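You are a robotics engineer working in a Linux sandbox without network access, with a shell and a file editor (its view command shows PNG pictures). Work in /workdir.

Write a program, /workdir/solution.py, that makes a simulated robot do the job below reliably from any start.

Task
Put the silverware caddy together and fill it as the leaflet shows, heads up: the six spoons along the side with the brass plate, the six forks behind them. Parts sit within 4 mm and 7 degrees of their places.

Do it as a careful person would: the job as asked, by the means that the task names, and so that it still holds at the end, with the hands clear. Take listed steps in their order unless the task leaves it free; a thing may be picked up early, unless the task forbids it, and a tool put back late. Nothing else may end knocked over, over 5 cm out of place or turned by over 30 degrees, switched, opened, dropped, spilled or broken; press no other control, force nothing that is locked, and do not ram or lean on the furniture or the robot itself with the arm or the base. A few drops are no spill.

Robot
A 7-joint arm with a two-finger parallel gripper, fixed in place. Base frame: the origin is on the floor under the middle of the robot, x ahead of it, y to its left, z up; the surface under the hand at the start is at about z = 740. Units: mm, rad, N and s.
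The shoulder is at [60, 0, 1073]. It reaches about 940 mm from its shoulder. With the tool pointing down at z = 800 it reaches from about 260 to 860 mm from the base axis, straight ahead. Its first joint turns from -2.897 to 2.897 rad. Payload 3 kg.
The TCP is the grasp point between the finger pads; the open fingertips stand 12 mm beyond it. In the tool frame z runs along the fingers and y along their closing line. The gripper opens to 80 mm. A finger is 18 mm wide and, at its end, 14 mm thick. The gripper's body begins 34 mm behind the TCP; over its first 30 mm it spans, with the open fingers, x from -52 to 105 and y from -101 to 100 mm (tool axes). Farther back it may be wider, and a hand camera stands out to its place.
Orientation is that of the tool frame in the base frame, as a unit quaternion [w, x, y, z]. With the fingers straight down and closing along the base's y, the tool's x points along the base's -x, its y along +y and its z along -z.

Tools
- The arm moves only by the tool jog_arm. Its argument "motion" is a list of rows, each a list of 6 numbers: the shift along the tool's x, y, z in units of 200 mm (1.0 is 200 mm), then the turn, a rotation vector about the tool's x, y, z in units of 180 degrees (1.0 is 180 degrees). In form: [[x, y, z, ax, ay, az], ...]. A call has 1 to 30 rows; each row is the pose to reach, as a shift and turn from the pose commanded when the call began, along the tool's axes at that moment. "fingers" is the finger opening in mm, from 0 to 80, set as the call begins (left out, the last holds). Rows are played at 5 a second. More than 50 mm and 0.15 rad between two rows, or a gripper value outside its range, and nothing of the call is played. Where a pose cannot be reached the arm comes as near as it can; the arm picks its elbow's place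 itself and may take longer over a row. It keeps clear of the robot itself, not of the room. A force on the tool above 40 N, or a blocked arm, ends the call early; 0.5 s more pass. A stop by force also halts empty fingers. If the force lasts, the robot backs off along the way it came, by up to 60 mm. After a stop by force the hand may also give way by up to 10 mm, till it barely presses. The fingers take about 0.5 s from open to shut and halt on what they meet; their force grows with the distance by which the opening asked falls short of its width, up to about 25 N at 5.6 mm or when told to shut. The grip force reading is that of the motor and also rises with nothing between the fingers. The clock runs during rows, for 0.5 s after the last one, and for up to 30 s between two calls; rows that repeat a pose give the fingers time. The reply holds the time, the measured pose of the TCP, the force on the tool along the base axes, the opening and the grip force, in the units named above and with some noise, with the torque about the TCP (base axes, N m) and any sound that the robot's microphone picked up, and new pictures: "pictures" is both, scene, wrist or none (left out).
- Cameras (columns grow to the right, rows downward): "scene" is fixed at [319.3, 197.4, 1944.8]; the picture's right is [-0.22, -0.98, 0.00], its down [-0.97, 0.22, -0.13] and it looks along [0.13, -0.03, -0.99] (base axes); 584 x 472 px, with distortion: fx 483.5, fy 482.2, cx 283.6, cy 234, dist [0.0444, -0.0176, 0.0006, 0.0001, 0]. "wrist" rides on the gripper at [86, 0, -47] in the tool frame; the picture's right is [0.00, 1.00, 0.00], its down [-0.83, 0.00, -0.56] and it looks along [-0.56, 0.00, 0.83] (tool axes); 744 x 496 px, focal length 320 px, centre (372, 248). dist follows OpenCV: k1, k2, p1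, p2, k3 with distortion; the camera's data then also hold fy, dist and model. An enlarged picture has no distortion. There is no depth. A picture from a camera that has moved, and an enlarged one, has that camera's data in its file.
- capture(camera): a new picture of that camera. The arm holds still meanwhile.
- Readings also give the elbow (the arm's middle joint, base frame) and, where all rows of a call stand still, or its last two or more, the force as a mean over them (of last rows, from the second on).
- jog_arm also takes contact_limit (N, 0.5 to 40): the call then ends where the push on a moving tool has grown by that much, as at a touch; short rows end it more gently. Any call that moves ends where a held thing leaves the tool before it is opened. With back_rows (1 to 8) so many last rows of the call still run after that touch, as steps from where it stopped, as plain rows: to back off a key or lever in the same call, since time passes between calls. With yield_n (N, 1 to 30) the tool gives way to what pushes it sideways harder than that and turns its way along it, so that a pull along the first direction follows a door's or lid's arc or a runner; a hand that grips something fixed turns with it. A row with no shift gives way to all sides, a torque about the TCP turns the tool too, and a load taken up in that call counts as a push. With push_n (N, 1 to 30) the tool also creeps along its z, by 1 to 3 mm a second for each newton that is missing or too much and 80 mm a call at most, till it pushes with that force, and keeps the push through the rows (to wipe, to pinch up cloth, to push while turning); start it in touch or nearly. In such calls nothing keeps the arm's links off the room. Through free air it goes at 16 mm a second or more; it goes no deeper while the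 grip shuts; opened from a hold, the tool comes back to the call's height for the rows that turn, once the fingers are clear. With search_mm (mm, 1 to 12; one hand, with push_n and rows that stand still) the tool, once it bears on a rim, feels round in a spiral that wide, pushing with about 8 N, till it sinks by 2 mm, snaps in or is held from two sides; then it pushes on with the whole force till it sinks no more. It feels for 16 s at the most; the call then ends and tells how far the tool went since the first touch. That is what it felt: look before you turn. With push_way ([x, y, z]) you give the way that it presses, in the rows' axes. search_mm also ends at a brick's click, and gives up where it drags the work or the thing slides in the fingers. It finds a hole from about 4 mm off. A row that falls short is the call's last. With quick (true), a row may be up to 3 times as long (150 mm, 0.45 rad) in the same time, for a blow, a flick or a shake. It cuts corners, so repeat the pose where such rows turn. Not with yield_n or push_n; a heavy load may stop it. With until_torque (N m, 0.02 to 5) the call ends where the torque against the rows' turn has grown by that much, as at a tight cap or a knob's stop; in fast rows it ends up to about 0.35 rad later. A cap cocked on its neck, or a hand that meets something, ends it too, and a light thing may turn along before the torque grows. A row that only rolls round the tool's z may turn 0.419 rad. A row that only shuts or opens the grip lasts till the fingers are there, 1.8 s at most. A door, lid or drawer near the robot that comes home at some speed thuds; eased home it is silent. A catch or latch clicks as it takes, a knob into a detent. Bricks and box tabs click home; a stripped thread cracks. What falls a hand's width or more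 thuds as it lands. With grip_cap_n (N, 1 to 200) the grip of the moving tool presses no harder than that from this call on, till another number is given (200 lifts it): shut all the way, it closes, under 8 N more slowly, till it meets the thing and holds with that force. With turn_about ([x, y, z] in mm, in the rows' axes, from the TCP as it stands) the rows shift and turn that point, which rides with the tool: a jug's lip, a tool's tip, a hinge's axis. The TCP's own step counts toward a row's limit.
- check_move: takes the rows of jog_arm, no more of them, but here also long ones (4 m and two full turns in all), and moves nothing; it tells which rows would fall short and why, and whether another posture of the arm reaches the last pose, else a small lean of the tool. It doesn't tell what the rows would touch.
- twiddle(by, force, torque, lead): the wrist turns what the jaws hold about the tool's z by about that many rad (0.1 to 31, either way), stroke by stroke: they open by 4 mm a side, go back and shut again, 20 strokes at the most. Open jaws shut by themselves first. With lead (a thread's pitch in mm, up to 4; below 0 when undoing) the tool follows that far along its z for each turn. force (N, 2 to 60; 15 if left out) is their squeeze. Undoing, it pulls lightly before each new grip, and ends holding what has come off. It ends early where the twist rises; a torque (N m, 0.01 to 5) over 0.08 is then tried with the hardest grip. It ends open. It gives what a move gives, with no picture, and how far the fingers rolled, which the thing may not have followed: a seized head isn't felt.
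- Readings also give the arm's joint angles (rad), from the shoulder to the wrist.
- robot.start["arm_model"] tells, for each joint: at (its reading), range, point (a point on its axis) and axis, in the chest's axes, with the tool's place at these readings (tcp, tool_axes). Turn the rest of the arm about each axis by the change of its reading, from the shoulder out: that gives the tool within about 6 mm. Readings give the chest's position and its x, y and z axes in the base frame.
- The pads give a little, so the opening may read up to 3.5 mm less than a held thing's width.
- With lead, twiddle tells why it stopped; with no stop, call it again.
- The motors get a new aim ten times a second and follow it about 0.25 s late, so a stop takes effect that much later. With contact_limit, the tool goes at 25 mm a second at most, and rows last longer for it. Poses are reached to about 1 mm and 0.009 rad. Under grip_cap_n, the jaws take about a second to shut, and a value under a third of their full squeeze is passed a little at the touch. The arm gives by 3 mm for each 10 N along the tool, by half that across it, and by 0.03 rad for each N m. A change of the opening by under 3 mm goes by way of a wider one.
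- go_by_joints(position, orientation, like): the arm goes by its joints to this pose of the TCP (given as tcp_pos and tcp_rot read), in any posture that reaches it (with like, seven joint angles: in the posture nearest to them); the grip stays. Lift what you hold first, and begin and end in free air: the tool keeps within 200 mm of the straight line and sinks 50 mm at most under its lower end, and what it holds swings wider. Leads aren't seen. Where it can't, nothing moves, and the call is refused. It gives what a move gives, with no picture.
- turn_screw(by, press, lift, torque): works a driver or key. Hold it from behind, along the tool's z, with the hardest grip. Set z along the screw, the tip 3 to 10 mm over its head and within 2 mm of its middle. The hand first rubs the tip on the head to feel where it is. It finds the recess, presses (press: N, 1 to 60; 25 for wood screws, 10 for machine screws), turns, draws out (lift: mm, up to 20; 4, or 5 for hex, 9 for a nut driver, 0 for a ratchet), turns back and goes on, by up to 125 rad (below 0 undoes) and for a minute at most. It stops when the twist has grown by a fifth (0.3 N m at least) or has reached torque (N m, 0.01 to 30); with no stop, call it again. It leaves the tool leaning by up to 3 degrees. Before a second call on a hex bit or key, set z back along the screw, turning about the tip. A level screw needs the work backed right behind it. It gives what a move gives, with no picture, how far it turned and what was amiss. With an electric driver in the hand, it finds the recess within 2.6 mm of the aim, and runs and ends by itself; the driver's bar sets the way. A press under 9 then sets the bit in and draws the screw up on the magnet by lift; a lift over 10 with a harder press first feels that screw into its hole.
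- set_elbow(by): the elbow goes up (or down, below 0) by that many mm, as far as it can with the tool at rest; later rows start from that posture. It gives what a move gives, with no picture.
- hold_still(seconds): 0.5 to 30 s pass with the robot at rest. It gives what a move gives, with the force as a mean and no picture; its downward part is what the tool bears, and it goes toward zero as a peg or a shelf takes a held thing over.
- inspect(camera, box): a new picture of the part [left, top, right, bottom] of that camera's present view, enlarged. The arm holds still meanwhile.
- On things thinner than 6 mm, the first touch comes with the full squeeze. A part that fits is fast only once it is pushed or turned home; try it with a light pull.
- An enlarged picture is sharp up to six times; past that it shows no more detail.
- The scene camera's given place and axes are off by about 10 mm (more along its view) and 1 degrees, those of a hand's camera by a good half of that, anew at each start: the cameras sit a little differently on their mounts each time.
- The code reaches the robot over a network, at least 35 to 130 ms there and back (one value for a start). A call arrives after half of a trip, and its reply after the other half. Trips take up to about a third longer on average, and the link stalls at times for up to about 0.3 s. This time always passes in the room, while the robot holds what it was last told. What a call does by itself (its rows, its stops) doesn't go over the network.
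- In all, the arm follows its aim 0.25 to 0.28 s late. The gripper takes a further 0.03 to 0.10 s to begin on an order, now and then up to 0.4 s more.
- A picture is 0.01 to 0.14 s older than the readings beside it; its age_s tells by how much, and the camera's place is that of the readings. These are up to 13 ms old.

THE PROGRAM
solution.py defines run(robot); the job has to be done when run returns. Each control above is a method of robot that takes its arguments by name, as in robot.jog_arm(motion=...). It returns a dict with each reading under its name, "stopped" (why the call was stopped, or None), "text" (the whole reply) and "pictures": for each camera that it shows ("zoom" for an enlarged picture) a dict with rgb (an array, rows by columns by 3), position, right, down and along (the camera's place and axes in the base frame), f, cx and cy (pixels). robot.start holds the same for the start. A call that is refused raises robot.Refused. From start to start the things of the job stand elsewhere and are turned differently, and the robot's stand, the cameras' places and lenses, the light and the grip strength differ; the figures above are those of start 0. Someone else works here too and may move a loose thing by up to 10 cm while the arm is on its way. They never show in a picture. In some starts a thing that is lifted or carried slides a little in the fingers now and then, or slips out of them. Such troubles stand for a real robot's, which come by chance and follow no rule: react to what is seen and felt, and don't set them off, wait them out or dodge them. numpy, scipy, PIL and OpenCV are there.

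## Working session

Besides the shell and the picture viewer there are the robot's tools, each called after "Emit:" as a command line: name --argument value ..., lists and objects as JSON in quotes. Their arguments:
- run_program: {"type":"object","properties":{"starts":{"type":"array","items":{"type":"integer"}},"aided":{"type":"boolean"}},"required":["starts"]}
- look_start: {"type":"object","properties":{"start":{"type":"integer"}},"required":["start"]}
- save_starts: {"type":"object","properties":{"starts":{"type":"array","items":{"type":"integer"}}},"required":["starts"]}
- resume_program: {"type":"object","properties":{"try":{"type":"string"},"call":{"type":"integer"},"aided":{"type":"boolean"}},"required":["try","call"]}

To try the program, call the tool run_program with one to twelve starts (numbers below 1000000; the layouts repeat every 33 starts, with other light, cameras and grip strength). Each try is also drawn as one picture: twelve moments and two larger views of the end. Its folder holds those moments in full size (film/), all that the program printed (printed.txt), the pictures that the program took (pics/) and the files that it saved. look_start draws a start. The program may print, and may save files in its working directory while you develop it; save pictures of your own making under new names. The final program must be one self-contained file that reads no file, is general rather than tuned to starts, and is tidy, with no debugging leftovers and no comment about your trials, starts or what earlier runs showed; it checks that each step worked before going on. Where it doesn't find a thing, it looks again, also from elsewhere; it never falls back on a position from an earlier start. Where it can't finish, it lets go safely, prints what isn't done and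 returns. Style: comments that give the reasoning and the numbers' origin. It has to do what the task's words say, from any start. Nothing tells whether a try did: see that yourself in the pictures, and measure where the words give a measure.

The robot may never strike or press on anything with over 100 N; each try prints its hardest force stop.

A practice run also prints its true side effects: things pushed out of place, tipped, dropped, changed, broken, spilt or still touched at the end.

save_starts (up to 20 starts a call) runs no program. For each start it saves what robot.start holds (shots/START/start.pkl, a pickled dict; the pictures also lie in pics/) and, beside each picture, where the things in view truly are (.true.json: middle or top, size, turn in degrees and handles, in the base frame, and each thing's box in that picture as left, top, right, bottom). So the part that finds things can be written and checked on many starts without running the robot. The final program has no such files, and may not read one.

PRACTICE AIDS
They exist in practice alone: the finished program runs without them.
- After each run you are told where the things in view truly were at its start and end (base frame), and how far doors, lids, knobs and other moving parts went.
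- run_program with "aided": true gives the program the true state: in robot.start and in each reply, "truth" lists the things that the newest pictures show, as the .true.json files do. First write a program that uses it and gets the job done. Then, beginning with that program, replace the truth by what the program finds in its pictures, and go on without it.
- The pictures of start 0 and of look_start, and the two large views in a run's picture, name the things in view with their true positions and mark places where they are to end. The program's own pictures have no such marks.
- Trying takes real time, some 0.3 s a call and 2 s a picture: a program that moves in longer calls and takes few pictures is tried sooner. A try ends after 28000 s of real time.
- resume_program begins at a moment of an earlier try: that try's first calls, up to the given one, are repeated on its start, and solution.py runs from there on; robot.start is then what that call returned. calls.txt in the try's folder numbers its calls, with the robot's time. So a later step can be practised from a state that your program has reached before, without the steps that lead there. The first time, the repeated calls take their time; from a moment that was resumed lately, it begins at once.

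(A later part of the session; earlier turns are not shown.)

```bash
cd /workdir && cat src/b_see.py
```

```text
# ---------------------------------------------------------------- seeing

# The hand camera in the tool frame as the robot's data give it. It really sits
# up to a centimetre and a degree from there, which calibrate() measures.
NOMINAL_MOUNT = shift(86, 0, -47) @ turn(y=-34.1) @ turn(z=90)

# Added to colour values before a logarithm, so that the grain of nearly black
# pixels does not pass for colour.
BLACK_LEVEL = 12.0


class View:
    """One picture, with the pose that the tool and the fingers had in it."""

    def __init__(self, picture, tool, opening, mount, table):
        self.rgb = np.asarray(picture["rgb"], np.float32)
        self.size = np.array(self.rgb.shape[1::-1])
        self.focal = picture["f"]
        # The given centre counts from the picture's corner, arrays from the first pixel's middle.
        self.centre = np.array([picture["cx"], picture["cy"]]) - 0.5
        self.tool, self.mount, self.table = tool, mount, table
        side = opening / 2
        self.fingers = [Solid([(x, way * y, z) for x in (-11, 11) for y, z in
                               ((side, 13), (side + 15, 13), (side + 28, -20), (side + 28, -40), (side, -40))],
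                              spacing=50) for way in (-1, 1)]

    @property
    def camera(self):
        return self.tool @ self.mount

    def project(self, points):
        local = carry(inverse(self.camera), points)
        return local[..., :2] / np.maximum(local[..., 2:], 1e-3) * self.focal + self.centre

    def onto(self, pixels, height):
        """The points at that height which these pixels show."""
        flat = (np.asarray(pixels, float) - self.centre) / self.focal
        rays = np.concatenate([flat, np.ones_like(flat[..., :1])], -1) @ self.camera[:3, :3].T
        eye = self.camera[:3, 3]
        return eye + rays * (height - eye[2]) / np.minimum(rays[..., 2:], -1e-3)

    def shows(self, points, others=(), border=3):
        """Which points are in the picture, and behind neither a finger nor one of the others."""
        pixels = self.project(points)
        shown = ((pixels > border) & (pixels < self.size - 1 - border)).all(-1)
        eye = self.camera[:3, 3]
        for pose, solids in [(self.tool, self.fingers)] + [(t.pose, t.shape.solids) for t in others]:
            back = inverse(pose)
            for solid in solids:
                shown[shown] = solid.entry(carry(back, eye), carry(back, points[shown]), 1.5) > 0.97
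        return shown

    def colours(self, pixels):
        where = np.moveaxis(pixels[..., ::-1], -1, 0)
        return np.stack([map_coordinates(self.rgb[..., c], where, order=1, mode="nearest")
                         for c in range(3)], -1)

    def tint(self, colour):
        """For each pixel, how much it has of that colour."""
        return np.log(cv2.GaussianBlur(self.rgb, (0, 0), 0.8) + BLACK_LEVEL) @ colour.astype(np.float32)

    def table_tint(self, colour):
        """The tint of the table, which is the bluest large surface in this brown room."""
        coarse = self.rgb[::8, ::8].reshape(-1, 3)
        bright = coarse[coarse[:, 2] >= np.percentile(coarse[:, 2], 80)]
        return np.log(np.median(bright, 0) + BLACK_LEVEL) @ colour


def find_edges(view, pixels, normals, colour, reach):
    """Search along the normals for the step from a colour to its surroundings.

    Without a colour any step will do. Gives its offset in pixels and its
    contrast, as a logarithmic ratio; 0 where there is no step.
    """
    steps = np.arange(-reach - 2, reach + 2.1, 0.5)
    line = pixels[:, None] + normals[:, None] * steps[:, None]
    along = normals[:, None, ::-1] * [1, -1]
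    profile = sum(view.colours(line + k * along) for k in (-1, 0, 1)) / 3
    logs = np.log(profile + BLACK_LEVEL)
    slope = profile[:, 1:-5] + profile[:, 2:-4] - profile[:, 4:-2] - profile[:, 5:-1]
    contrast = logs[:, :-6] - logs[:, 6:]
    likeness = 1.0
    if colour is None:
        slope, contrast = norm(slope), norm(contrast) / np.sqrt(3)
    else:
        slope, contrast = np.maximum(slope @ colour, 0), np.maximum(contrast @ colour, 0)
        # A neighbour's edge may be the stronger one, but it has another hue on its inner side.
        hue = logs[:, :-6] @ WOOD
        likeness = 1 / (1 + ((hue - np.median(hue[:, 0])) / 0.25) ** 2)
    # The contrast helps to choose the edge, but it peaks on the dark side of
    # it; the slope of the plain values places it without that bias.
    chosen = (slope * np.minimum(contrast, 1.0) * likeness).argmax(1)
    near = abs(np.arange(slope.shape[1]) - chosen[:, None]) <= 2
    best = np.clip((slope * near).argmax(1), 1, slope.shape[1] - 2)
    rows = np.arange(len(pixels))
    before, peak, after = (slope[rows, best + k] for k in (-1, 0, 1))
    between = np.clip((before - after) / np.minimum(before - 2 * peak + after, -1e-6), -1, 1) / 4
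    return steps[3:-3][best] + between, contrast[rows, best] * (peak >= np.maximum(before, after))


def contour(view, solid, pose):
    """Points and tangents, in the base frame, of a solid's outline in this view."""
    sight = carry(inverse(pose), view.camera[:3, 3]) - solid.points
    on_outline = (sight * solid.first).sum(1) * (sight * solid.second).sum(1) < 0
    return carry(pose, solid.points[on_outline]), solid.tangents[on_outline] @ pose[:3, :3].T


def edge_normals(view, points, tangents):
    """Pixels of points on an edge, and the edge's normal in the picture there."""
    pixels = view.project(points)
    along = view.project(points + 0.1 * tangents) - pixels
    return pixels, along[:, ::-1] * [1, -1] / np.maximum(norm(along), 1e-9)[:, None]


def measure_edges(view, thing, others, reach):
    """Compare the edges that a thing should show with the picture.

    For each point of its coloured outline and of its rims: the point, how its
    pixel moves along the edge's normal per mm, the offset in pixels of the
    edge that was found, and whether one was found at all.
    """
    back, eye = inverse(thing.pose), view.camera[:3, 3]
    coloured = [solid for solid in thing.shape.solids if solid.colour is not None]
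    groups = []
    for solid in coloured:
        points, tangents = contour(view, solid, thing.pose)
        keep = view.shows(points, others)
        for other in thing.shape.solids:
            # A lump of the same colour spoils the outline even from behind.
            if other is not solid:
                entry = other.entry(carry(back, eye), carry(back, points), 1.0 if other in coloured else -0.5)
                keep &= entry > (1e9 if other in coloured else 0.97)
        groups.append((points[keep], tangents[keep], solid))
    # Rims repeat, so they may only take part once the outline has the thing nearly in place.
    if len(thing.shape.rims) and reach <= 4 and carry(back, eye)[2] > thing.shape.high[2]:
        points = carry(thing.pose, thing.shape.rims[:, 0])
        keep = view.shows(points, others)
        groups.append((points[keep], thing.shape.rims[keep, 1] @ thing.pose[:3, :3].T, None))

    found = [(np.zeros((0, 3)), np.zeros((0, 3)), np.zeros(0), np.zeros(0, bool))]
    for points, tangents, solid in groups:
        if not len(points):
            continue
        pixels, normals = edge_normals(view, points, tangents)
        if solid is None:
            offsets, contrast = find_edges(view, pixels, normals, None, min(reach, 2.5))
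        else:
            inward = carry(thing.pose, solid.corners.mean(0)) - points
            inward -= tangents * (inward * tangents).sum(1)[:, None]
            normals *= -np.sign(((view.project(points + 0.01 * inward) - pixels) * normals).sum(1))[:, None]
            offsets, contrast = find_edges(view, pixels, normals, solid.colour, reach)
        rate = np.stack([((view.project(points + 0.01 * axis) - pixels) * normals).sum(1)
                         for axis in np.eye(3)], 1) / 0.01
        # 0.1 is a step of a tenth in brightness or colour, well over the grain.
        found.append((points, rate, offsets, contrast > 0.1))
    return [np.concatenate(column) for column in zip(*found)]


# How far a fit may move a thing: mm along and degrees about the axes of a frame.
FLAT = (30, 30, 0, 0, 0, 15)
FREE = (15, 15, 15, 8, 8, 8)


def fit(views, thing, freedom=FLAT, frame=None, others=(), reaches=(10, 6, 3, 2), mount_freedom=None):
    """Move a thing until its edges lie on those in the pictures.

    Gives the share of its visible edges that then match, and their number.
    The thing turns about its middle unless a frame is given. With
    mount_freedom the camera's place on the hand is fitted along with it.
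    """
    frame = shift(*thing.middle) if frame is None else frame
    spread = np.concatenate([freedom, np.zeros(6) if mount_freedom is None else mount_freedom]).astype(float)
    free = spread > 0
    moved = np.zeros(12)
    others = [other for other in others if other is not thing and norm(other.middle - thing.middle) < 400]
    for reach in reaches:
        rows, offsets = [], []
        for view in views:
            points, rate, offset, found = measure_edges(view, thing, others, reach)
            parts = []
            for sign, axes in ((1, frame), (-1, view.camera)):
                local, push = carry(inverse(axes), points[found]), sign * rate[found] @ axes[:3, :3]
                parts += [push, np.radians(np.cross(local, push))]
            rows.append(np.hstack(parts)[:, free])
            offsets.append(offset[found])
        rows, offsets = np.vstack(rows), np.concatenate(offsets)
        step = np.zeros(12)
        # Least squares with Cauchy weights that narrow, so that edges of other things drop out.
        for scale in np.geomspace(reach, max(reach / 5, 0.4), 8):
            weight = 1 / (1 + ((offsets - rows @ step[free]) / scale) ** 2)
            normal = rows.T @ (rows * weight[:, None]) + np.diag(spread[free] ** -2)
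            step[free] = np.linalg.solve(normal, rows.T @ (offsets * weight) - moved[free] / spread[free] ** 2)
        moved += step
        thing.pose = frame @ twist(step[:6]) @ inverse(frame) @ thing.pose
        for view in views:
            view.mount = view.mount @ twist(step[6:])
    return agreement(views, thing, others)


def agreement(views, thing, others=()):
    """Share of a thing's visible edge points with an edge within 1.5 pixels, and their number."""
    hits = []
    for view in views:
        _, _, offsets, found = measure_edges(view, thing, others, 2.5)
        hits.append(found & (abs(offsets) < 1.5))
    hits = np.concatenate(hits)
    return (hits.mean() if len(hits) else 0.0), len(hits)


def find_bars(view, colour, height, length, width, least):
    """Places and headings of flat bars of a colour, clearest first.

    The picture is laid out on the level of the bars. A bar has to stand out
    from a strip on each of its four sides by the given least contrast, which
    keeps shadows, the floor and the table's edge from passing for one.
    """
    cell = width / 7 if width < 50 else 5.0
    count = int(900 / cell)
    origin = view.onto(view.centre - [0, 70], height)
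    axis = (np.arange(count) - count / 2) * cell
    grid = origin + np.stack(np.broadcast_arrays(axis[None], axis[:, None], 0), -1)
    pixels = view.project(grid).astype(np.float32)
    flat = cv2.remap(view.tint(colour), pixels[..., 0], pixels[..., 1], cv2.INTER_LINEAR)
    known = view.shows(grid.reshape(-1, 3)).reshape(count, count).astype(np.float32)
    long, wide, strip = round(length / cell) | 1, round(width / cell) | 1, 3

    def mean(values, weights, size):
        share = cv2.blur(weights, size)
        return np.where(share > 0.3, cv2.blur(values, size) / np.maximum(share, 0.3), np.nan)

    def step(strips, extent, way, axis):
        inner, outer = (np.roll(strips, way * ((extent + k * strip) // 2), axis) for k in (-1, 1))
        return inner - outer

    best = np.zeros((count, count), np.float32)
    best_heading = np.zeros_like(best)
    for angle in np.arange(0, 180, min(4, 45 * width / length)):
        matrix = cv2.getRotationMatrix2D((count / 2, count / 2), angle, 1)
        layers = [cv2.warpAffine(image, matrix, (count, count)) for image in (flat * known, known)]
        lengthwise, crosswise = mean(*layers, (long, strip)), mean(*layers, (strip, wide))
        sides = np.minimum(*(step(lengthwise, wide, way, 0) for way in (-1, 1)))
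        # A tip that is out of sight counts for the least contrast.
        tips = sum(np.nan_to_num(step(crosswise, long, way, 1), nan=least) for way in (-1, 1))
        score = np.nan_to_num((2 * sides + tips) / 4 * (sides > least / 2))
        score = cv2.warpAffine(score, matrix, (count, count), flags=cv2.WARP_INVERSE_MAP | cv2.INTER_LINEAR)
        best_heading[score > best] = angle
        best = np.maximum(best, score)

    bars = []
    while best.max() > least and len(bars) < 14:
        cell_at = np.unravel_index(best.argmax(), best.shape)
        pose = shift(*grid[cell_at]) @ turn(z=best_heading[cell_at])
        bars.append(pose)
        local = abs(carry(inverse(pose), grid))
        best[(local[..., 0] < length) & (local[..., 1] < width * 0.9)] = 0
    return bars


def best_fit(views, kind, poses, freedom=FLAT, others=(), reaches=(8, 5, 3, 2), enough=0.85):
    """Fit a part from each first guess in turn; the best result and its agreement."""
    best, best_share = None, -1.0
    for pose in poses:
        thing = Thing(kind, pose)
        share, count = fit(views, thing, freedom, others=others, reaches=reaches)
        share *= count >= 25
        if share > best_share:
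            best, best_share = thing, share
        if share >= enough:
            break
    return best, best_share


def distinct(scored):
    """From pairs of agreement and thing, the things, best first and none twice."""
    things = []
    for _, thing in sorted(scored, key=lambda pair: -pair[0]):
        if not any(thing.overlaps(other) for other in things):
            things.append(thing)
    return things


def find_long_part(view, kind, others=(), doubt=0):
    """Bases or rails lying at a height known to within the doubt, best match first.

    The long sides of a bar are easy to match, but its short ones are easily
    taken for a neighbour's. So it is slid along its length until the holes
    match too.
    """
    shape = SHAPES[kind]
    length, width, height = shape.high - shape.low
    colour = shape.solids[0].colour
    found = []
    for bar in find_bars(view, colour, view.table + height, length, width, 0.25)[:3]:
        guesses = []
        for rise in np.arange(-doubt, doubt + 1, 6):
            thing = Thing(kind, bar @ shift(z=rise - shape.high[2]))
            fit([view], thing, (0, 30, 0, 0, 0, 15), thing.pose, others, reaches=(12, 6))
            guesses += [thing.pose @ shift(x) for x in np.arange(-36, 37, 3)]
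        guesses.sort(key=lambda pose: -agreement([view], Thing(kind, pose), others)[0])
        freedom = (5, 5, 8, 1, 1, 2) if doubt else FLAT
        thing, share = best_fit([view], kind, guesses[:3], freedom, others, reaches=(4, 3, 2))
        if share > 0.7:
            found.append((share, thing))
            if kind == "base":
                break
    return distinct(found)


def find_ends(view, others=()):
    """Ends that stand in a holder or lie on the table."""
    green = (view.tint(GREEN) > view.table_tint(GREEN) + 0.15).astype(np.uint8)
    count, labels, stats, centres = cv2.connectedComponentsWithStats(
        cv2.morphologyEx(green, cv2.MORPH_OPEN, np.ones((3, 3))))
    coloured = [solid for solid in END.solids if solid.colour is not None]
    centroid = np.array([0, 0, 36.0])       # of the end's green face
    found = []
    for blob in range(1, count):
        if stats[blob, cv2.CC_STAT_AREA] < 300:
            continue
        mask = labels == blob

        def overlap(pose):
            drawn = np.zeros(mask.shape, np.uint8)
            for solid in coloured:
                cv2.fillConvexPoly(drawn, cv2.convexHull(view.project(carry(pose, solid.corners)).astype(np.int32)), 1)
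            return np.count_nonzero(mask & (drawn > 0)) / np.count_nonzero(mask | (drawn > 0))

        standing = shift(*view.onto(centres[blob], view.table + HOLDER_HEIGHT + centroid[2]))
        lying = shift(*view.onto(centres[blob], view.table + 6))
        guesses = ([standing @ turn(z=a) @ shift(*-centroid) for a in range(0, 180, 10)]
                   + [lying @ turn(z=a) @ turn(x=90) @ shift(*-centroid) for a in range(0, 360, 15)])
        guesses.sort(key=overlap, reverse=True)
        thing, share = best_fit([view], "end", guesses[:5], others=others, reaches=(14, 10, 6, 4, 3, 2), enough=0.8)
        if share > 0.6:
            found.append((share, thing))
    return distinct(found)


def lying_pose(point, angle):
    """Cutlery lying hollow side up, with its handle's end at the point and its head toward the angle."""
    return shift(*point) @ turn(z=angle - 90) @ turn(x=-90)


def find_cutlery(view, others=()):
    """Forks and spoons lying on the table."""
    found = []
    for bar in find_bars(view, RED, view.table + HANDLE_RADIUS, HANDLE_LENGTH, 2 * HANDLE_RADIUS, 0.35):
        way = heading(bar[:3, 0])
        thing = Thing("fork", lying_pose(carry(bar, [-HANDLE_LENGTH / 2, 0, 0]), way))
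        share, count = fit([view], thing, frame=shift(*bar[:3, 3]), others=others, reaches=(6, 4, 3, 2))
        if share < 0.7 or count < 60:
            continue
        about = shift(*carry(thing.pose, [0, 0, HANDLE_LENGTH / 2]))
        ways = [Thing("spoon", pose) for pose in (thing.pose, about @ turn(z=180) @ inverse(about) @ thing.pose)]
        steel = [steel_edges(view, way, others) for way in ways]
        thing = ways[int(np.argmax(steel))]
        thing.scores = np.array(steel + [tines(view, thing.pose)])  #DBG
        # Tines give 0.1 and more even in a blurred picture, a bowl's gleam under 0.06.
        if tines(view, thing.pose) > 0.08:
            thing.kind = "fork"
        found.append(thing)
    return found


def steel_edges(view, thing, others):
    """How clearly the picture shows the ferrule and the neck of this piece, from 0 to 1."""
    shares = []
    for solid in STEM[1:]:
        points, tangents = contour(view, solid, thing.pose)
        keep = view.shows(points, others) & (abs(tangents @ thing.pose[:3, 2]) > 0.8)
        if keep.sum() < 4:
            shares.append(0.25)     # between bare table and steel
            continue
        offsets, contrast = find_edges(view, *edge_normals(view, points[keep], tangents[keep]), None, 2.5)
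        shares.append(np.mean(np.minimum(contrast / 0.3, 1) * (abs(offsets) < 1.8)))
    return np.mean(shares)


def tines(view, pose):
    """Strength of stripes 6.3 mm apart, as a fork's tines are, across the head of this piece."""
    across, along = np.arange(-11, 11.1, 0.5), np.arange(157, 178, 2)
    grid = np.stack(np.broadcast_arrays(across[None], 0, along[:, None]), -1)
    logs = np.log(view.colours(view.project(carry(pose, grid))).mean(-1) + BLACK_LEVEL)
    window = np.hanning(len(across))
    logs -= (logs @ window / window.sum())[:, None]
    return 2 * np.mean(abs(logs @ (window * np.exp(2j * np.pi * across / 6.3)))) / window.sum()
```

```bash
cd /workdir && cat src/c_arm.py src/d_job.py
```

```text
# ---------------------------------------------------------------- the arm

def tool_pose(point, yaw, lean=0.0):
    """The fingers down at the point, the camera looking toward the yaw.

    With a lean the fingertips point that way too, by so many degrees.
    """
    return shift(*point) @ turn(z=yaw) @ turn(y=180 - lean)


def yaw_of(pose):
    return heading(pose[:3, 1]) - 90


def raised(pose, height):
    return shift(z=height) @ pose


def between(start, goal, stride):
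    """Poses along the straight way to the goal, within a row's 50 mm and 0.15 rad."""
    way, spin = goal[:3, 3] - start[:3, 3], rotation_vector(inverse(start) @ goal)
    count = int(max(norm(way) / stride, norm(spin) / min(8.0, stride))) + 1
    return [shift(*way * part) @ start @ turn(*spin * part) for part in np.arange(1, count + 1) / count]


class Arm:
    """Moves the tool to poses in the base frame.

    Rows count from the pose last commanded, which the robot does not report,
    so it is kept here as the aim.
    """

    # From the robot's arm model: the wrist's centre lies 207 mm behind the TCP
    # and 88 mm off the tool's axis, and at most 719 mm from the shoulder.
    WRIST_BEHIND, WRIST_ASIDE, STRETCH = 207.0, 88.0, 719.0
    # What the last joint allows, seen from the line out from the shoulder, less some margin.
    SWIVEL = (-112.0, 202.0)

    def __init__(self, robot):
        self.robot = robot
        self.reading = robot.start
        self.aim = self.pose
        self.shoulder = np.add(robot.start["chest position"], robot.start["arm_model"]["point"][1])

    @property
    def pose(self):
        w, x, y, z = self.reading["tcp_rot"]
        pose = shift(*self.reading["tcp_pos"])
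        pose[:3, :3] = Rotation.from_quat([x, y, z, w]).as_matrix()
        return pose

    @property
    def opening(self):
        return self.reading["width"]

    def bearing(self, point):
        return heading(point - self.shoulder)

    def radius(self, point):
        return norm((point - self.shoulder)[:2])

    def around(self, bearing, radius, height):
        return np.append((self.shoulder + radius * direction(bearing))[:2], height)

    def swivel(self, pose):
        """The hand's turn from the line out from the shoulder, cut where the last joint cannot go."""
        return wrap(yaw_of(pose) - self.bearing(pose[:3, 3]) - 45) + 45

    def slack(self, pose):
        """How much farther than this pose the arm could stretch."""
        x, y, z = carry(inverse(pose), self.shoulder)
        return self.STRETCH - np.hypot(z + self.WRIST_BEHIND, np.hypot(x, y) - self.WRIST_ASIDE)

    def reaches(self, pose, slack=10.0):
        return (self.slack(pose) > slack and self.radius(pose[:3, 3]) > 240
                and self.SWIVEL[0] < self.swivel(pose) < self.SWIVEL[1])

    def sweep(self, start, goal, stride=45.0):
        """Poses round the shoulder to the goal, the hand turning the way its last joint allows."""
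        def polar(pose):
            point = pose[:3, 3]
            return np.array([self.bearing(point), self.radius(point), point[2], self.swivel(pose)])

        first, change = polar(start), polar(goal) - polar(start)
        change[0] = wrap(change[0])
        tilts = [turn(z=-yaw_of(pose)) @ placed_at(pose, np.zeros(3)) for pose in (start, goal)]
        tilting = rotation_vector(inverse(tilts[0]) @ tilts[1])
        length = norm([np.radians(change[0]) * max(first[1], first[1] + change[1]), *change[1:3]])
        count = int(max(length / stride, (abs(change[0] + change[3]) + norm(tilting)) / 8)) + 1
        poses = []
        for part in np.arange(1, count + 1) / count:
            bearing, radius, height, swivel = first + change * part
            poses.append(shift(*self.around(bearing, radius, height)) @ turn(z=bearing + swivel)
                         @ tilts[0] @ turn(*tilting * part))
        return poses

    def play(self, poses, picture=False, **options):
        """Go through the poses; gives why the robot stopped early, or None."""
        for first in range(0, len(poses), 30):
            chunk = poses[first:first + 30]
            steps = [inverse(self.aim) @ pose for pose in chunk]
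            rows = [[*map(float, step[:3, 3] / 200), *map(float, rotation_vector(step) / 180)] for step in steps]
            if picture and first + 30 >= len(poses):
                options["pictures"] = "wrist"
            self.reading = self.robot.jog_arm(motion=rows, **options)
            if self.reading["stopped"]:
                self.aim = self.pose
                return self.reading["stopped"]
            self.aim = chunk[-1]
        return None

    def follow(self, poses, **options):
        """Go through the poses, where nothing should be in the way."""
        stopped = self.play(poses, **options)
        if stopped:
            raise Trouble(f"the move was {stopped.split(';')[0]}")
        # The arm lags a fast move by up to 3 mm; much more means that it could not follow.
        if norm(self.pose[:3, 3] - self.aim[:3, 3]) > 12:
            self.aim = self.pose
            raise Trouble("the arm fell short of its aim")

    def move(self, goal, stride=40.0, **options):
        self.follow(between(self.aim, goal, stride), **options)

    def touch(self, goal, force=3.0, stride=2.0):
        """Creep toward the goal; gives whether something was met on the way.

        A stop takes effect 0.25 s late and the arm yields 0.3 mm to the
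        newton, so 2 mm a row adds some 8 N to the force asked for.
        """
        stopped = self.play(between(self.aim, goal, stride), contact_limit=force)
        if stopped and "left the tool" in stopped:
            raise Trouble("the part slipped out of the fingers")
        return bool(stopped)

    def settle(self, goal, tolerance=0.4, point=(0, 0, 0), tries=4):
        """Bring a point that rides on the tool to where the goal has it.

        Each small move lands about half a millimetre off at random, so only
        part of the miss is made up at a time.
        """
        self.move(goal, stride=8.0)
        for _ in range(tries):
            miss = carry(goal, point) - carry(self.pose, point)
            if norm(miss[:2]) < tolerance and abs(miss[2]) < 2 * tolerance:
                break
            self.move(shift(*0.6 * miss) @ self.aim)

    def fingers(self, opening, force=200.0):
        """Open or shut the fingers and wait for them; gives the opening then read."""
        # A light grip takes over a second to shut.
        self.follow([self.aim] * (10 if force < 10 else 3), fingers=float(opening), grip_cap_n=force)
        return self.opening


# ---------------------------------------------------------------- knowing where things are

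FIRST_TABLE_HEIGHT = 740.0      # as the robot's data give it; felt exactly later


class Bench:
    """The arm, its camera, and what is known of the things on the table."""

    def __init__(self, robot):
        self.arm = Arm(robot)
        self.mount = NOMINAL_MOUNT
        self.table = FIRST_TABLE_HEIGHT
        self.base = None
        self.loose = []         # things lying about
        self.holders = []
        self.fitted = {}        # place in the caddy -> pose of its part in the base's frame
        self.held = None        # the part in the hand, with its pose in the tool frame

    # ------------------------------------------------------------ things

    def caddy(self):
        """The base and what has been put on it."""
        if self.base is None:
            return []
        return [self.base] + [Thing(place[0], self.base.pose @ pose) for place, pose in self.fitted.items()]

    def things(self):
        return self.caddy() + self.loose + self.holders

    def load(self):
        """The held part in the base frame, as a list of one or none."""
        return [Thing(self.held.kind, self.arm.pose @ self.held.pose)] if self.held else []

    def obstacles(self, but=None):
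        return np.vstack([np.zeros((0, 3))] + [thing.points for thing in self.things() if thing is not but])

    # ------------------------------------------------------------ travelling

    def travel(self, goal, opening=None, **options):
        """Go up, across and down to the goal, no higher than it takes to pass 20 mm clear of everything."""
        arm = self.arm
        boxes = hand_boxes(arm.opening if opening is None else opening)
        if self.held:
            lumps = [carry(self.held.pose, solid.corners) for solid in self.held.shape.solids]
            boxes = np.concatenate([boxes, [(lump.min(0), lump.max(0)) for lump in lumps]])
        points = self.obstacles()
        start = arm.aim
        for height in np.arange(0, 300, 15) + max(start[2, 3], goal[2, 3]):
            first, last = (self.within_reach(raised(pose, height - pose[2, 3])) for pose in (start, goal))
            if min(gap(boxes, pose, points) for pose in [first] + arm.sweep(first, last, 20.0)) > 20:
                break
        else:
            raise Trouble("there is no clear way for the hand")
        # The arm cuts corners unless a row is repeated there.
        poses = between(start, first, 40) + [first] if height > start[2, 3] + 1 else []
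        poses += arm.sweep(first, last)
        if norm(last[:3, 3] - goal[:3, 3]) > 1:
            poses += [last] + between(last, goal, 40)
        if opening is not None:
            options.update(fingers=float(opening), grip_cap_n=200.0)
        arm.follow(poses + [goal] * 2, **options)

    def within_reach(self, pose):
        """The pose, drawn toward the shoulder as far as the arm's length demands."""
        inward = shift(*-4 * direction(self.arm.bearing(pose[:3, 3])))
        while self.arm.slack(pose) < 4 and self.arm.radius(pose[:3, 3]) > 300:
            pose = inward @ pose
        return pose

    # ------------------------------------------------------------ looking

    def view(self, picture):
        return View(picture, self.arm.pose, self.arm.opening, self.mount, self.table)

    def look(self):
        self.arm.follow([self.arm.aim], picture=True)
        return self.view(self.arm.reading["pictures"]["wrist"])

    def look_at(self, point, height=240.0, yaw=None, slant=14.0, lean=-8.0):
        """A picture of the point from that height over it, the line of sight so far off the vertical.

        The fingers hide what lies more than 49 degrees off the tool's axis
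        and the picture ends at -4, so slant less lean should be near 22.
        """
        yaw = self.arm.bearing(point) if yaw is None else yaw
        eye = point + height * (UP - np.tan(np.radians(slant)) * direction(yaw))
        pose = self.within_reach(tool_pose(eye, yaw, lean) @ shift(*-self.mount[:3, 3]))
        close = 260 - self.arm.radius(pose[:3, 3])
        pose = shift(*max(close, 0) * direction(self.arm.bearing(point))) @ pose
        pose = raised(pose, self.headroom(pose))
        self.travel(self.within_reach(pose), opening=None if self.held else 80, picture=True)
        return self.view(self.arm.reading["pictures"]["wrist"])

    def headroom(self, pose):
        """How far the open hand has to be raised from this pose to be well clear."""
        boxes, points = hand_boxes(80), self.obstacles()
        return next((rise for rise in range(0, 200, 10) if gap(boxes, raised(pose, rise), points) > 25), 200)

    def zoom(self, points, margin=25):
        """An enlarged picture of these points, from where the hand is."""
        self.arm.follow([self.arm.aim])
        plain = self.view(self.arm.robot.start["pictures"]["wrist"])
        pixels = np.clip(plain.project(points), 0, plain.size)
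        # The box has the picture's proportions, and past six times it shows no more.
        size = plain.size * np.clip(((np.ptp(pixels, axis=0) + 2 * margin) / plain.size).max(), 1 / 6, 1)
        corner = np.clip((pixels.min(0) + pixels.max(0) - size) / 2, 0, plain.size - size)
        box = [int(round(value)) for value in (*corner, *(corner + size))]
        return self.view(self.arm.robot.inspect(camera="wrist", box=box)["pictures"]["zoom"])

    def take_in(self, view):
        """Bring the loose things up to date from a picture."""
        caddy = self.caddy()
        ends = find_ends(view, caddy) if sum(place[0] == "end" for place in self.fitted) < 2 else []
        tall = caddy + ends + [thing for thing in self.loose if thing.kind == "end" and not ends]
        rails = find_long_part(view, "rail", tall) if sum(place[0] == "rail" for place in self.fitted) < 2 else []
        found = [thing for thing in ends + rails + find_cutlery(view, tall)
                 if not any(thing.overlaps(part) for part in caddy[1:])]
        kept = []
        for old in self.loose:
            same = [new for new in found if new.overlaps(old)]
            in_sight = view.shows(old.points, [thing for thing in tall if not thing.overlaps(old)]).mean() > 0.95
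            if same and (in_sight or old.kind not in CUTLERY):
                continue
            if same or not in_sight or agreement([view], old, tall)[0] > 0.5:
                found = [new for new in found if new not in same]
                kept.append(old)
        self.loose = kept + found
        return found

    def find_again(self, thing):
        """Look at a loose thing from above; it may have been moved by up to 10 cm."""
        for height in (340.0 if thing.kind == "rail" else 250.0, 380.0):
            point = np.append(thing.middle[:2], self.table)
            found = self.take_in(self.look_at(point, height + 50 * (thing.kind == "end"), slant=20, lean=-3))
            near = [new for new in found if new.kind == thing.kind and norm(new.middle - thing.middle) < 130]
            if near:
                nearest = min(near, key=lambda new: norm(new.middle - thing.middle))
                if norm(nearest.middle - thing.middle) < 30:
                    return nearest
                thing = nearest
        self.loose = [other for other in self.loose if other is not thing]
        raise Trouble(f"the {thing.kind} is not where it was")

    def search(self, kind):
        """The loose things of a kind; if none is known, look over the table until one shows."""
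        middle = self.base.middle
        bearing, radius = self.arm.bearing(middle), self.arm.radius(middle)
        spots = [(0, -120), (33, 0), (-33, 0), (15, 60), (-15, 60), (48, 100), (-48, 100), (30, -180), (-30, -180)]
        for turned, farther in spots:
            if any(thing.kind == kind for thing in self.loose):
                break
            self.take_in(self.look_at(self.arm.around(bearing + turned, radius + farther, self.table), 350.0))
        things = [thing for thing in self.loose if thing.kind == kind]
        if not things:
            raise Trouble(f"no loose {kind} is to be seen")
        return things

    # ------------------------------------------------------------ the base and the camera

    def find_base(self):
        """Sweep the camera round from where the hand starts until the whole base is in a picture."""
        start = self.arm.bearing(self.arm.pose[:3, 3])
        for radius in (600, 480, 720):
            for turned in (0, 30, -30, 60, -60):
                view = self.look_at(self.arm.around(start + turned, radius, self.table), 390.0, slant=16)
                for base in find_long_part(view, "base", doubt=12):
                    if view.shows(base.points).mean() > 0.9 and agreement([view], base)[0] > 0.8:
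                        point = np.append(base.pose[:2, 3], self.table + BASE_HEIGHT)
                        return Thing("base", shift(*point) @ turn(z=heading(base.pose[:3, 0])))
        raise Trouble("the base is not to be seen")

    def calibrate(self):
        """Find the base, its brass side, the table's height and the camera's true place on the hand."""
        self.base = self.find_base()
        point = self.base.pose[:3, 3]
        yaw = self.arm.bearing(point) + wrap(heading(self.base.pose[:3, 1]) - self.arm.bearing(point), 180)
        # Turning and leaning the hand between the pictures sets an error of
        # the camera's place apart from one of the base's.
        sights = [(270, np.clip(yaw + 80, None, self.arm.bearing(point) + 100), 22, 0), (260, yaw, 10, -14),
                  (270, np.clip(yaw - 80, self.arm.bearing(point) - 100, None), 22, 0), (230, yaw, 40, 12)]
        views = [self.look_at(point, *sight) for sight in sights]
        bases = find_long_part(views[1], "base", doubt=18)
        if not bases:
            raise Trouble("the base is not where it was")
        point = np.append(bases[0].pose[:2, 3], point[2])
        base = Thing("base", shift(*point) @ turn(z=heading(bases[0].pose[:3, 0])))
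        views[1].mount = inverse(views[1].tool) @ base.pose @ inverse(bases[0].pose) @ views[1].camera
        for view in views:
            view.mount = views[1].mount
        share, _ = fit(views, base, (20, 20, 0, 0, 0, 3), reaches=(14, 10, 8, 6, 4, 3, 2, 2),
                       mount_freedom=(10, 10, 10, 1, 1, 1))
        least = min(agreement([view], base)[0] for view in views)
        print("calib", round(share, 2), round(least, 2), base.pose[:3, 3], heading(base.pose[:3, 0]))  #DBG
        if least < 0.75:
            raise Trouble("the pictures of the base do not agree")
        self.base, self.mount = base, views[0].mount
        self.turn_to_brass(views[3])
        self.feel_table()

    def turn_to_brass(self, view):
        """Turn the base's frame so that the brass plate is on its side of -y."""
        def brass(view):
            facing = self.base.pose @ turn(z=180 * (carry(inverse(self.base.pose), view.camera[:3, 3])[1] > 0))
            yellow = [np.median(np.log(view.colours(view.project(carry(facing, [
                (side * x, -62, z) for x in stretch for side in (-1, 1) for z in (-16, -13, -10)]))) + BLACK_LEVEL) @ WOOD)
                for stretch in (range(4, 44, 4), range(64, 104, 4))]
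            print("brass", yellow)  #DBG
            # The plate is 100 mm long; the slate beside it gives the colour to compare with.
            return facing if yellow[0] - yellow[1] > 0.25 else None

        point, yaw = self.base.pose[:3, 3], yaw_of(view.tool)
        pose = brass(view)
        for turned in (180, 0, 180):
            if pose is None:
                swivel = np.clip(wrap(yaw + turned - self.arm.bearing(point) - 45) + 45, -95, 185)
                pose = brass(self.look_at(point, 190.0, self.arm.bearing(point) + swivel, 38, 0))
        if pose is None:
            raise Trouble("the brass plate is not to be seen")
        self.base.pose = pose

    def feel_table(self):
        """Touch the middle of the base; pictures alone give heights only to a few mm."""
        above = tool_pose(self.base.pose[:3, 3] + (FINGERTIP + 12) * UP, self.arm.bearing(self.base.middle))
        self.travel(raised(above, 20), opening=0)
        self.arm.move(above)
        if not self.arm.touch(raised(above, -24)):
            raise Trouble("the base was not felt where it was seen")
        error = self.arm.pose[2, 3] - FINGERTIP - self.base.pose[2, 3]
        print("table", error)  #DBG
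        self.arm.move(raised(above, 30))
        self.table += error
        self.base.pose = raised(self.base.pose, error)
        self.mount = shift(z=-error) @ self.mount

    def track_base(self, view):
        """Measure the base anew in this picture; gives how far its ends have moved."""
        base, parts = self.base, self.caddy()[1:] + self.load()
        before = base.pose
        share, count = fit([view], base, others=parts + self.loose, reaches=(5, 3, 2, 2))
        print("track", round(share, 2), count, base.pose[:3, 3] - before[:3, 3], wrap(heading(base.pose[:3, 0]) - heading(before[:3, 0])))  #DBG
        if share < 0.7:
            base.pose = before
            raise Trouble("the base is not where it was")
        tips = [[-SLOT_X, 0, 0], [SLOT_X, 0, 0]]
        return norm(carry(base.pose, tips) - carry(before, tips)).max()
```

```bash
cd /workdir && cat dev/build.sh dev/wrap.py dev/e1.py dev/off.py dev/show.py dev/mont.py
```

```text
#!/bin/bash
# dev/build.sh [experiment.py]  : dev build;  dev/build.sh final : the clean program
cd /workdir
if [ "$1" = final ]; then cat src/*.py | grep -v '#DBG' > solution.py
else cat src/*.py dev/wrap.py ${1:-dev/main.py} > solution.py; fi
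python3 -m py_compile solution.py && wc -l solution.py; rm -rf __pycache__


# ======== dev wrapper ========
import pickle, builtins, os, traceback, time as _time
np.set_printoptions(precision=2, suppress=True, linewidth=200)
_out = open('out.txt', 'w'); _state = {'n': 0, 't': 0}
def print(*a, **k):
    builtins.print('[%d %.0fs]' % (_state['n'], _state['t']), *[round(float(x), 2) if isinstance(x, (float, np.floating)) else x for x in a], file=_out, flush=True)
class Proxy:
    def __init__(s, robot): s._r = robot; s.start = robot.start; s.Refused = robot.Refused; s.log = open('calls.log', 'w'); s.truth = None
    def __getattr__(s, name):
        f = getattr(s._r, name)
        def call(**kw):
            r = f(**kw); _state['n'] += 1; _state['t'] = r.get('time', _state['t'])
            if 'truth' in r: s.truth = r['truth']
            builtins.print(_state['n'], name, len(kw.get('motion', [])), {k: v for k, v in kw.items() if k != 'motion'}, '->', r.get('time'), r.get('tcp_pos'), r.get('tcp_rot'), 'F', r.get('mean force', r.get('contact_force')), 'T', r.get('torque'), 'w', r.get('width'), r.get('grip_force'), (r.get('stopped') or '')[:70], {k: v for k, v in r.items() if k not in _KNOWN} or '', file=s.log, flush=True)
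            return r
        return call
_KNOWN={'stopped','text','time','tcp_pos','tcp_rot','contact_force','mean force','torque','width','grip_force','joint angles','elbow',"joints allow a turn about the tool's z of",'chest position','chest axes','pictures','truth'}
_view = Bench.view
def _logged_view(self, picture):
    v = _view(self, picture)
    if picture is not self.arm.robot.start['pictures']['wrist']:
        os.makedirs('views', exist_ok=True)
        pickle.dump(dict(picture={k: picture[k] for k in ('f', 'cx', 'cy')}, png=cv2.imencode('.png', np.asarray(picture['rgb'])[..., ::-1])[1], tool=v.tool, opening=self.arm.opening, mount=self.mount, table=self.table,
                         things=[(t.kind, t.pose) for t in self.things()], load=[(t.kind, t.pose) for t in self.load()], truth=self.arm.robot.truth), open('views/%04d.pkl' % _state['n'], 'wb'))
    return v
Bench.view = _logged_view
def _pack(x):
    if isinstance(x, Thing): return ('THING', dict(x.__dict__))
    if isinstance(x, list): return [_pack(y) for y in x]
    return x
def _unpack(x):
    if isinstance(x, tuple) and x and isinstance(x[0], str) and x[0] == 'THING':
        t = Thing.__new__(Thing); t.__dict__.update(x[1]); return t
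    if isinstance(x, list): return [_unpack(y) for y in x]
    return x
def checkpoint(job):
    os.makedirs('state', exist_ok=True)
    d = {k: _pack(v) for k, v in job.__dict__.items() if k != 'arm'}
    pickle.dump((d, job.arm.aim, job.arm.shoulder, _state['n'], job.arm.robot.start['pictures']['wrist']), open('state/%04d.pkl' % _state['n'], 'wb')); print('checkpoint')
def restore(cls, robot, path):
    d, aim, shoulder, n, pic = pickle.load(open(path, 'rb'))
    robot.start = dict(robot.start); robot.start.setdefault('arm_model', {'point': [0, [60, 0, 0]]}); robot.start['pictures'] = {'wrist': pic}
    job = cls(robot); job.__dict__.update({k: _unpack(v) for k, v in d.items()}); job.arm.aim = aim; job.arm.shoulder = shoulder; _state['n'] = n
    return job
def truth_near(robot, name, point, radius=120):
    t = robot.truth or []; t = t['things'] if isinstance(t, dict) else t
    return [(x['name'].split()[-1], x['centre'], x['yaw'], x['tilt']) for x in t if name in x['name'] and norm(np.array(x['centre']) - point) < radius]
def run(robot):
    robot=Proxy(robot); b=Bench(robot)
    try:
        b.calibrate(); checkpoint(b)
        for kind in ('end','rail','fork','spoon'):
            th=b.search(kind); print(kind,[t.middle.round(0) for t in th])
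            t=b.find_again(th[0]); print('again',t.middle,heading(t.pose[:3,0]),truth_near(robot,kind,t.middle,30))
            b.zoom(t.points)
            if kind!='end':
                b.look_at(t.middle+(t.pose[:3,0]*90 if kind=='rail' else t.pose[:3,2]*0),150,slant=10,lean=-10); b.zoom(t.points[norm(t.points-b.arm.pose[:3,3])<170],5)
        checkpoint(b)
    except Exception: print(traceback.format_exc())
# offline helpers: loads the source parts into one namespace
import glob,pickle,sys,time
import numpy as np
for f in sorted(glob.glob('/workdir/src/*.py')): exec(compile(open(f).read(),f,'exec'))
np.set_printoptions(precision=2,suppress=True,linewidth=170)
def tpose(r):
    w,x,y,z=r['tcp_rot']; T=shift(*r['tcp_pos']); T[:3,:3]=Rotation.from_quat([x,y,z,w]).as_matrix(); return T
def loadlog(run): return pickle.load(open(f'/workdir/runs/{run}/log.pkl','rb'))
def wviews(L,mount=None): return [View(r['pictures']['wrist'],tpose(r),r['width'],NOMINAL_MOUNT if mount is None else mount,740) for r in L if 'tcp_pos' in r and 'wrist' in r.get('pictures',{})]
def alltruth(L):
    d={}
    for r in L:
        t=r.get('truth',[]); t=t['things'] if isinstance(t,dict) else t
        for x in t: d[(x['name'],tuple(x['centre']))]=x
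    return list(d.values())
def draw(view,things,scale=1,label=None):
    im=cv2.resize(np.clip(view.rgb,0,255).astype(np.uint8),None,fx=scale,fy=scale,interpolation=cv2.INTER_CUBIC)
    for t in things:
        P=[contour(view,s,t.pose)[0] for s in t.shape.solids]+[carry(t.pose,t.shape.rims[:,0])]
        col={'fork':(0,255,255),'spoon':(255,0,255)}.get(t.kind,(255,255,0))
        for p in view.project(np.vstack(P)):
            if abs(p).max()<3000: cv2.circle(im,tuple(int(round(v*16)) for v in (p+.5)*scale-.5),8,col,-1,cv2.LINE_AA,4)
    if label: cv2.putText(im,label,(4,14),0,.5,(0,255,0),1)
    return im
def sheet(ims,cols,name='/workdir/dev/m.png',scale=1):
    h=max(i.shape[0] for i in ims); w=max(i.shape[1] for i in ims)
    W=np.zeros((h*((len(ims)+cols-1)//cols),w*cols,3),np.uint8)
    for k,i in enumerate(ims): W[(k//cols)*h:(k//cols)*h+i.shape[0],(k%cols)*w:(k%cols)*w+i.shape[1]]=i
    cv2.imwrite(name,cv2.resize(W,None,fx=scale,fy=scale,interpolation=cv2.INTER_AREA)[...,::-1])
def loadview(run,n):
    d=pickle.load(open(f'/workdir/runs/{run}/views/{int(n):04d}.pkl','rb'))
    v=View(dict(d['picture'],rgb=cv2.imdecode(d['png'],1)[...,::-1]),d['tool'],d['opening'],d['mount'],d['table'])
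    v.things=[Thing(*t) for t in d['things']]; v.load=[Thing(*t) for t in d['load']]; v.truth=d['truth']; v.n=int(n); return v
def viewlist(run): return sorted(int(f[-8:-4]) for f in glob.glob(f'/workdir/runs/{run}/views/*.pkl'))
# show.py run cols scale n1 n2 ... (prefix n with ~ for no overlay)
exec(open('/workdir/dev/off.py').read())
run=sys.argv[1]; ims=[]
for a in sys.argv[4:]:
    if ':' in a: run,a=a.split(':')
    v=loadview(run,a.lstrip('~')); ims.append(draw(v,[] if a[0]=='~' else v.things+v.load,label=run+' '+a))
sheet(ims,int(sys.argv[2]),scale=float(sys.argv[3]))
import sys,glob
from PIL import Image, ImageDraw
# usage: mont.py cols scale files...
cols=int(sys.argv[1]); sc=float(sys.argv[2]); fs=sys.argv[3:]
ims=[Image.open(f).convert('RGB') for f in fs]
w=int(max(i.size[0] for i in ims)*sc); h=int(max(i.size[1] for i in ims)*sc)
W=Image.new('RGB',(w*cols,h*((len(ims)+cols-1)//cols)))
for k,(f,i) in enumerate(zip(fs,ims)):
    i=i.resize((int(i.size[0]*sc),int(i.size[1]*sc)),Image.LANCZOS)
    ImageDraw.Draw(i).text((3,3),'/'.join(f.split('/')[-3:]).replace('pics/',''),fill=(0,255,255))
    W.paste(i,((k%cols)*w,(k//cols)*h))
W.save('/workdir/dev/m.png')
```

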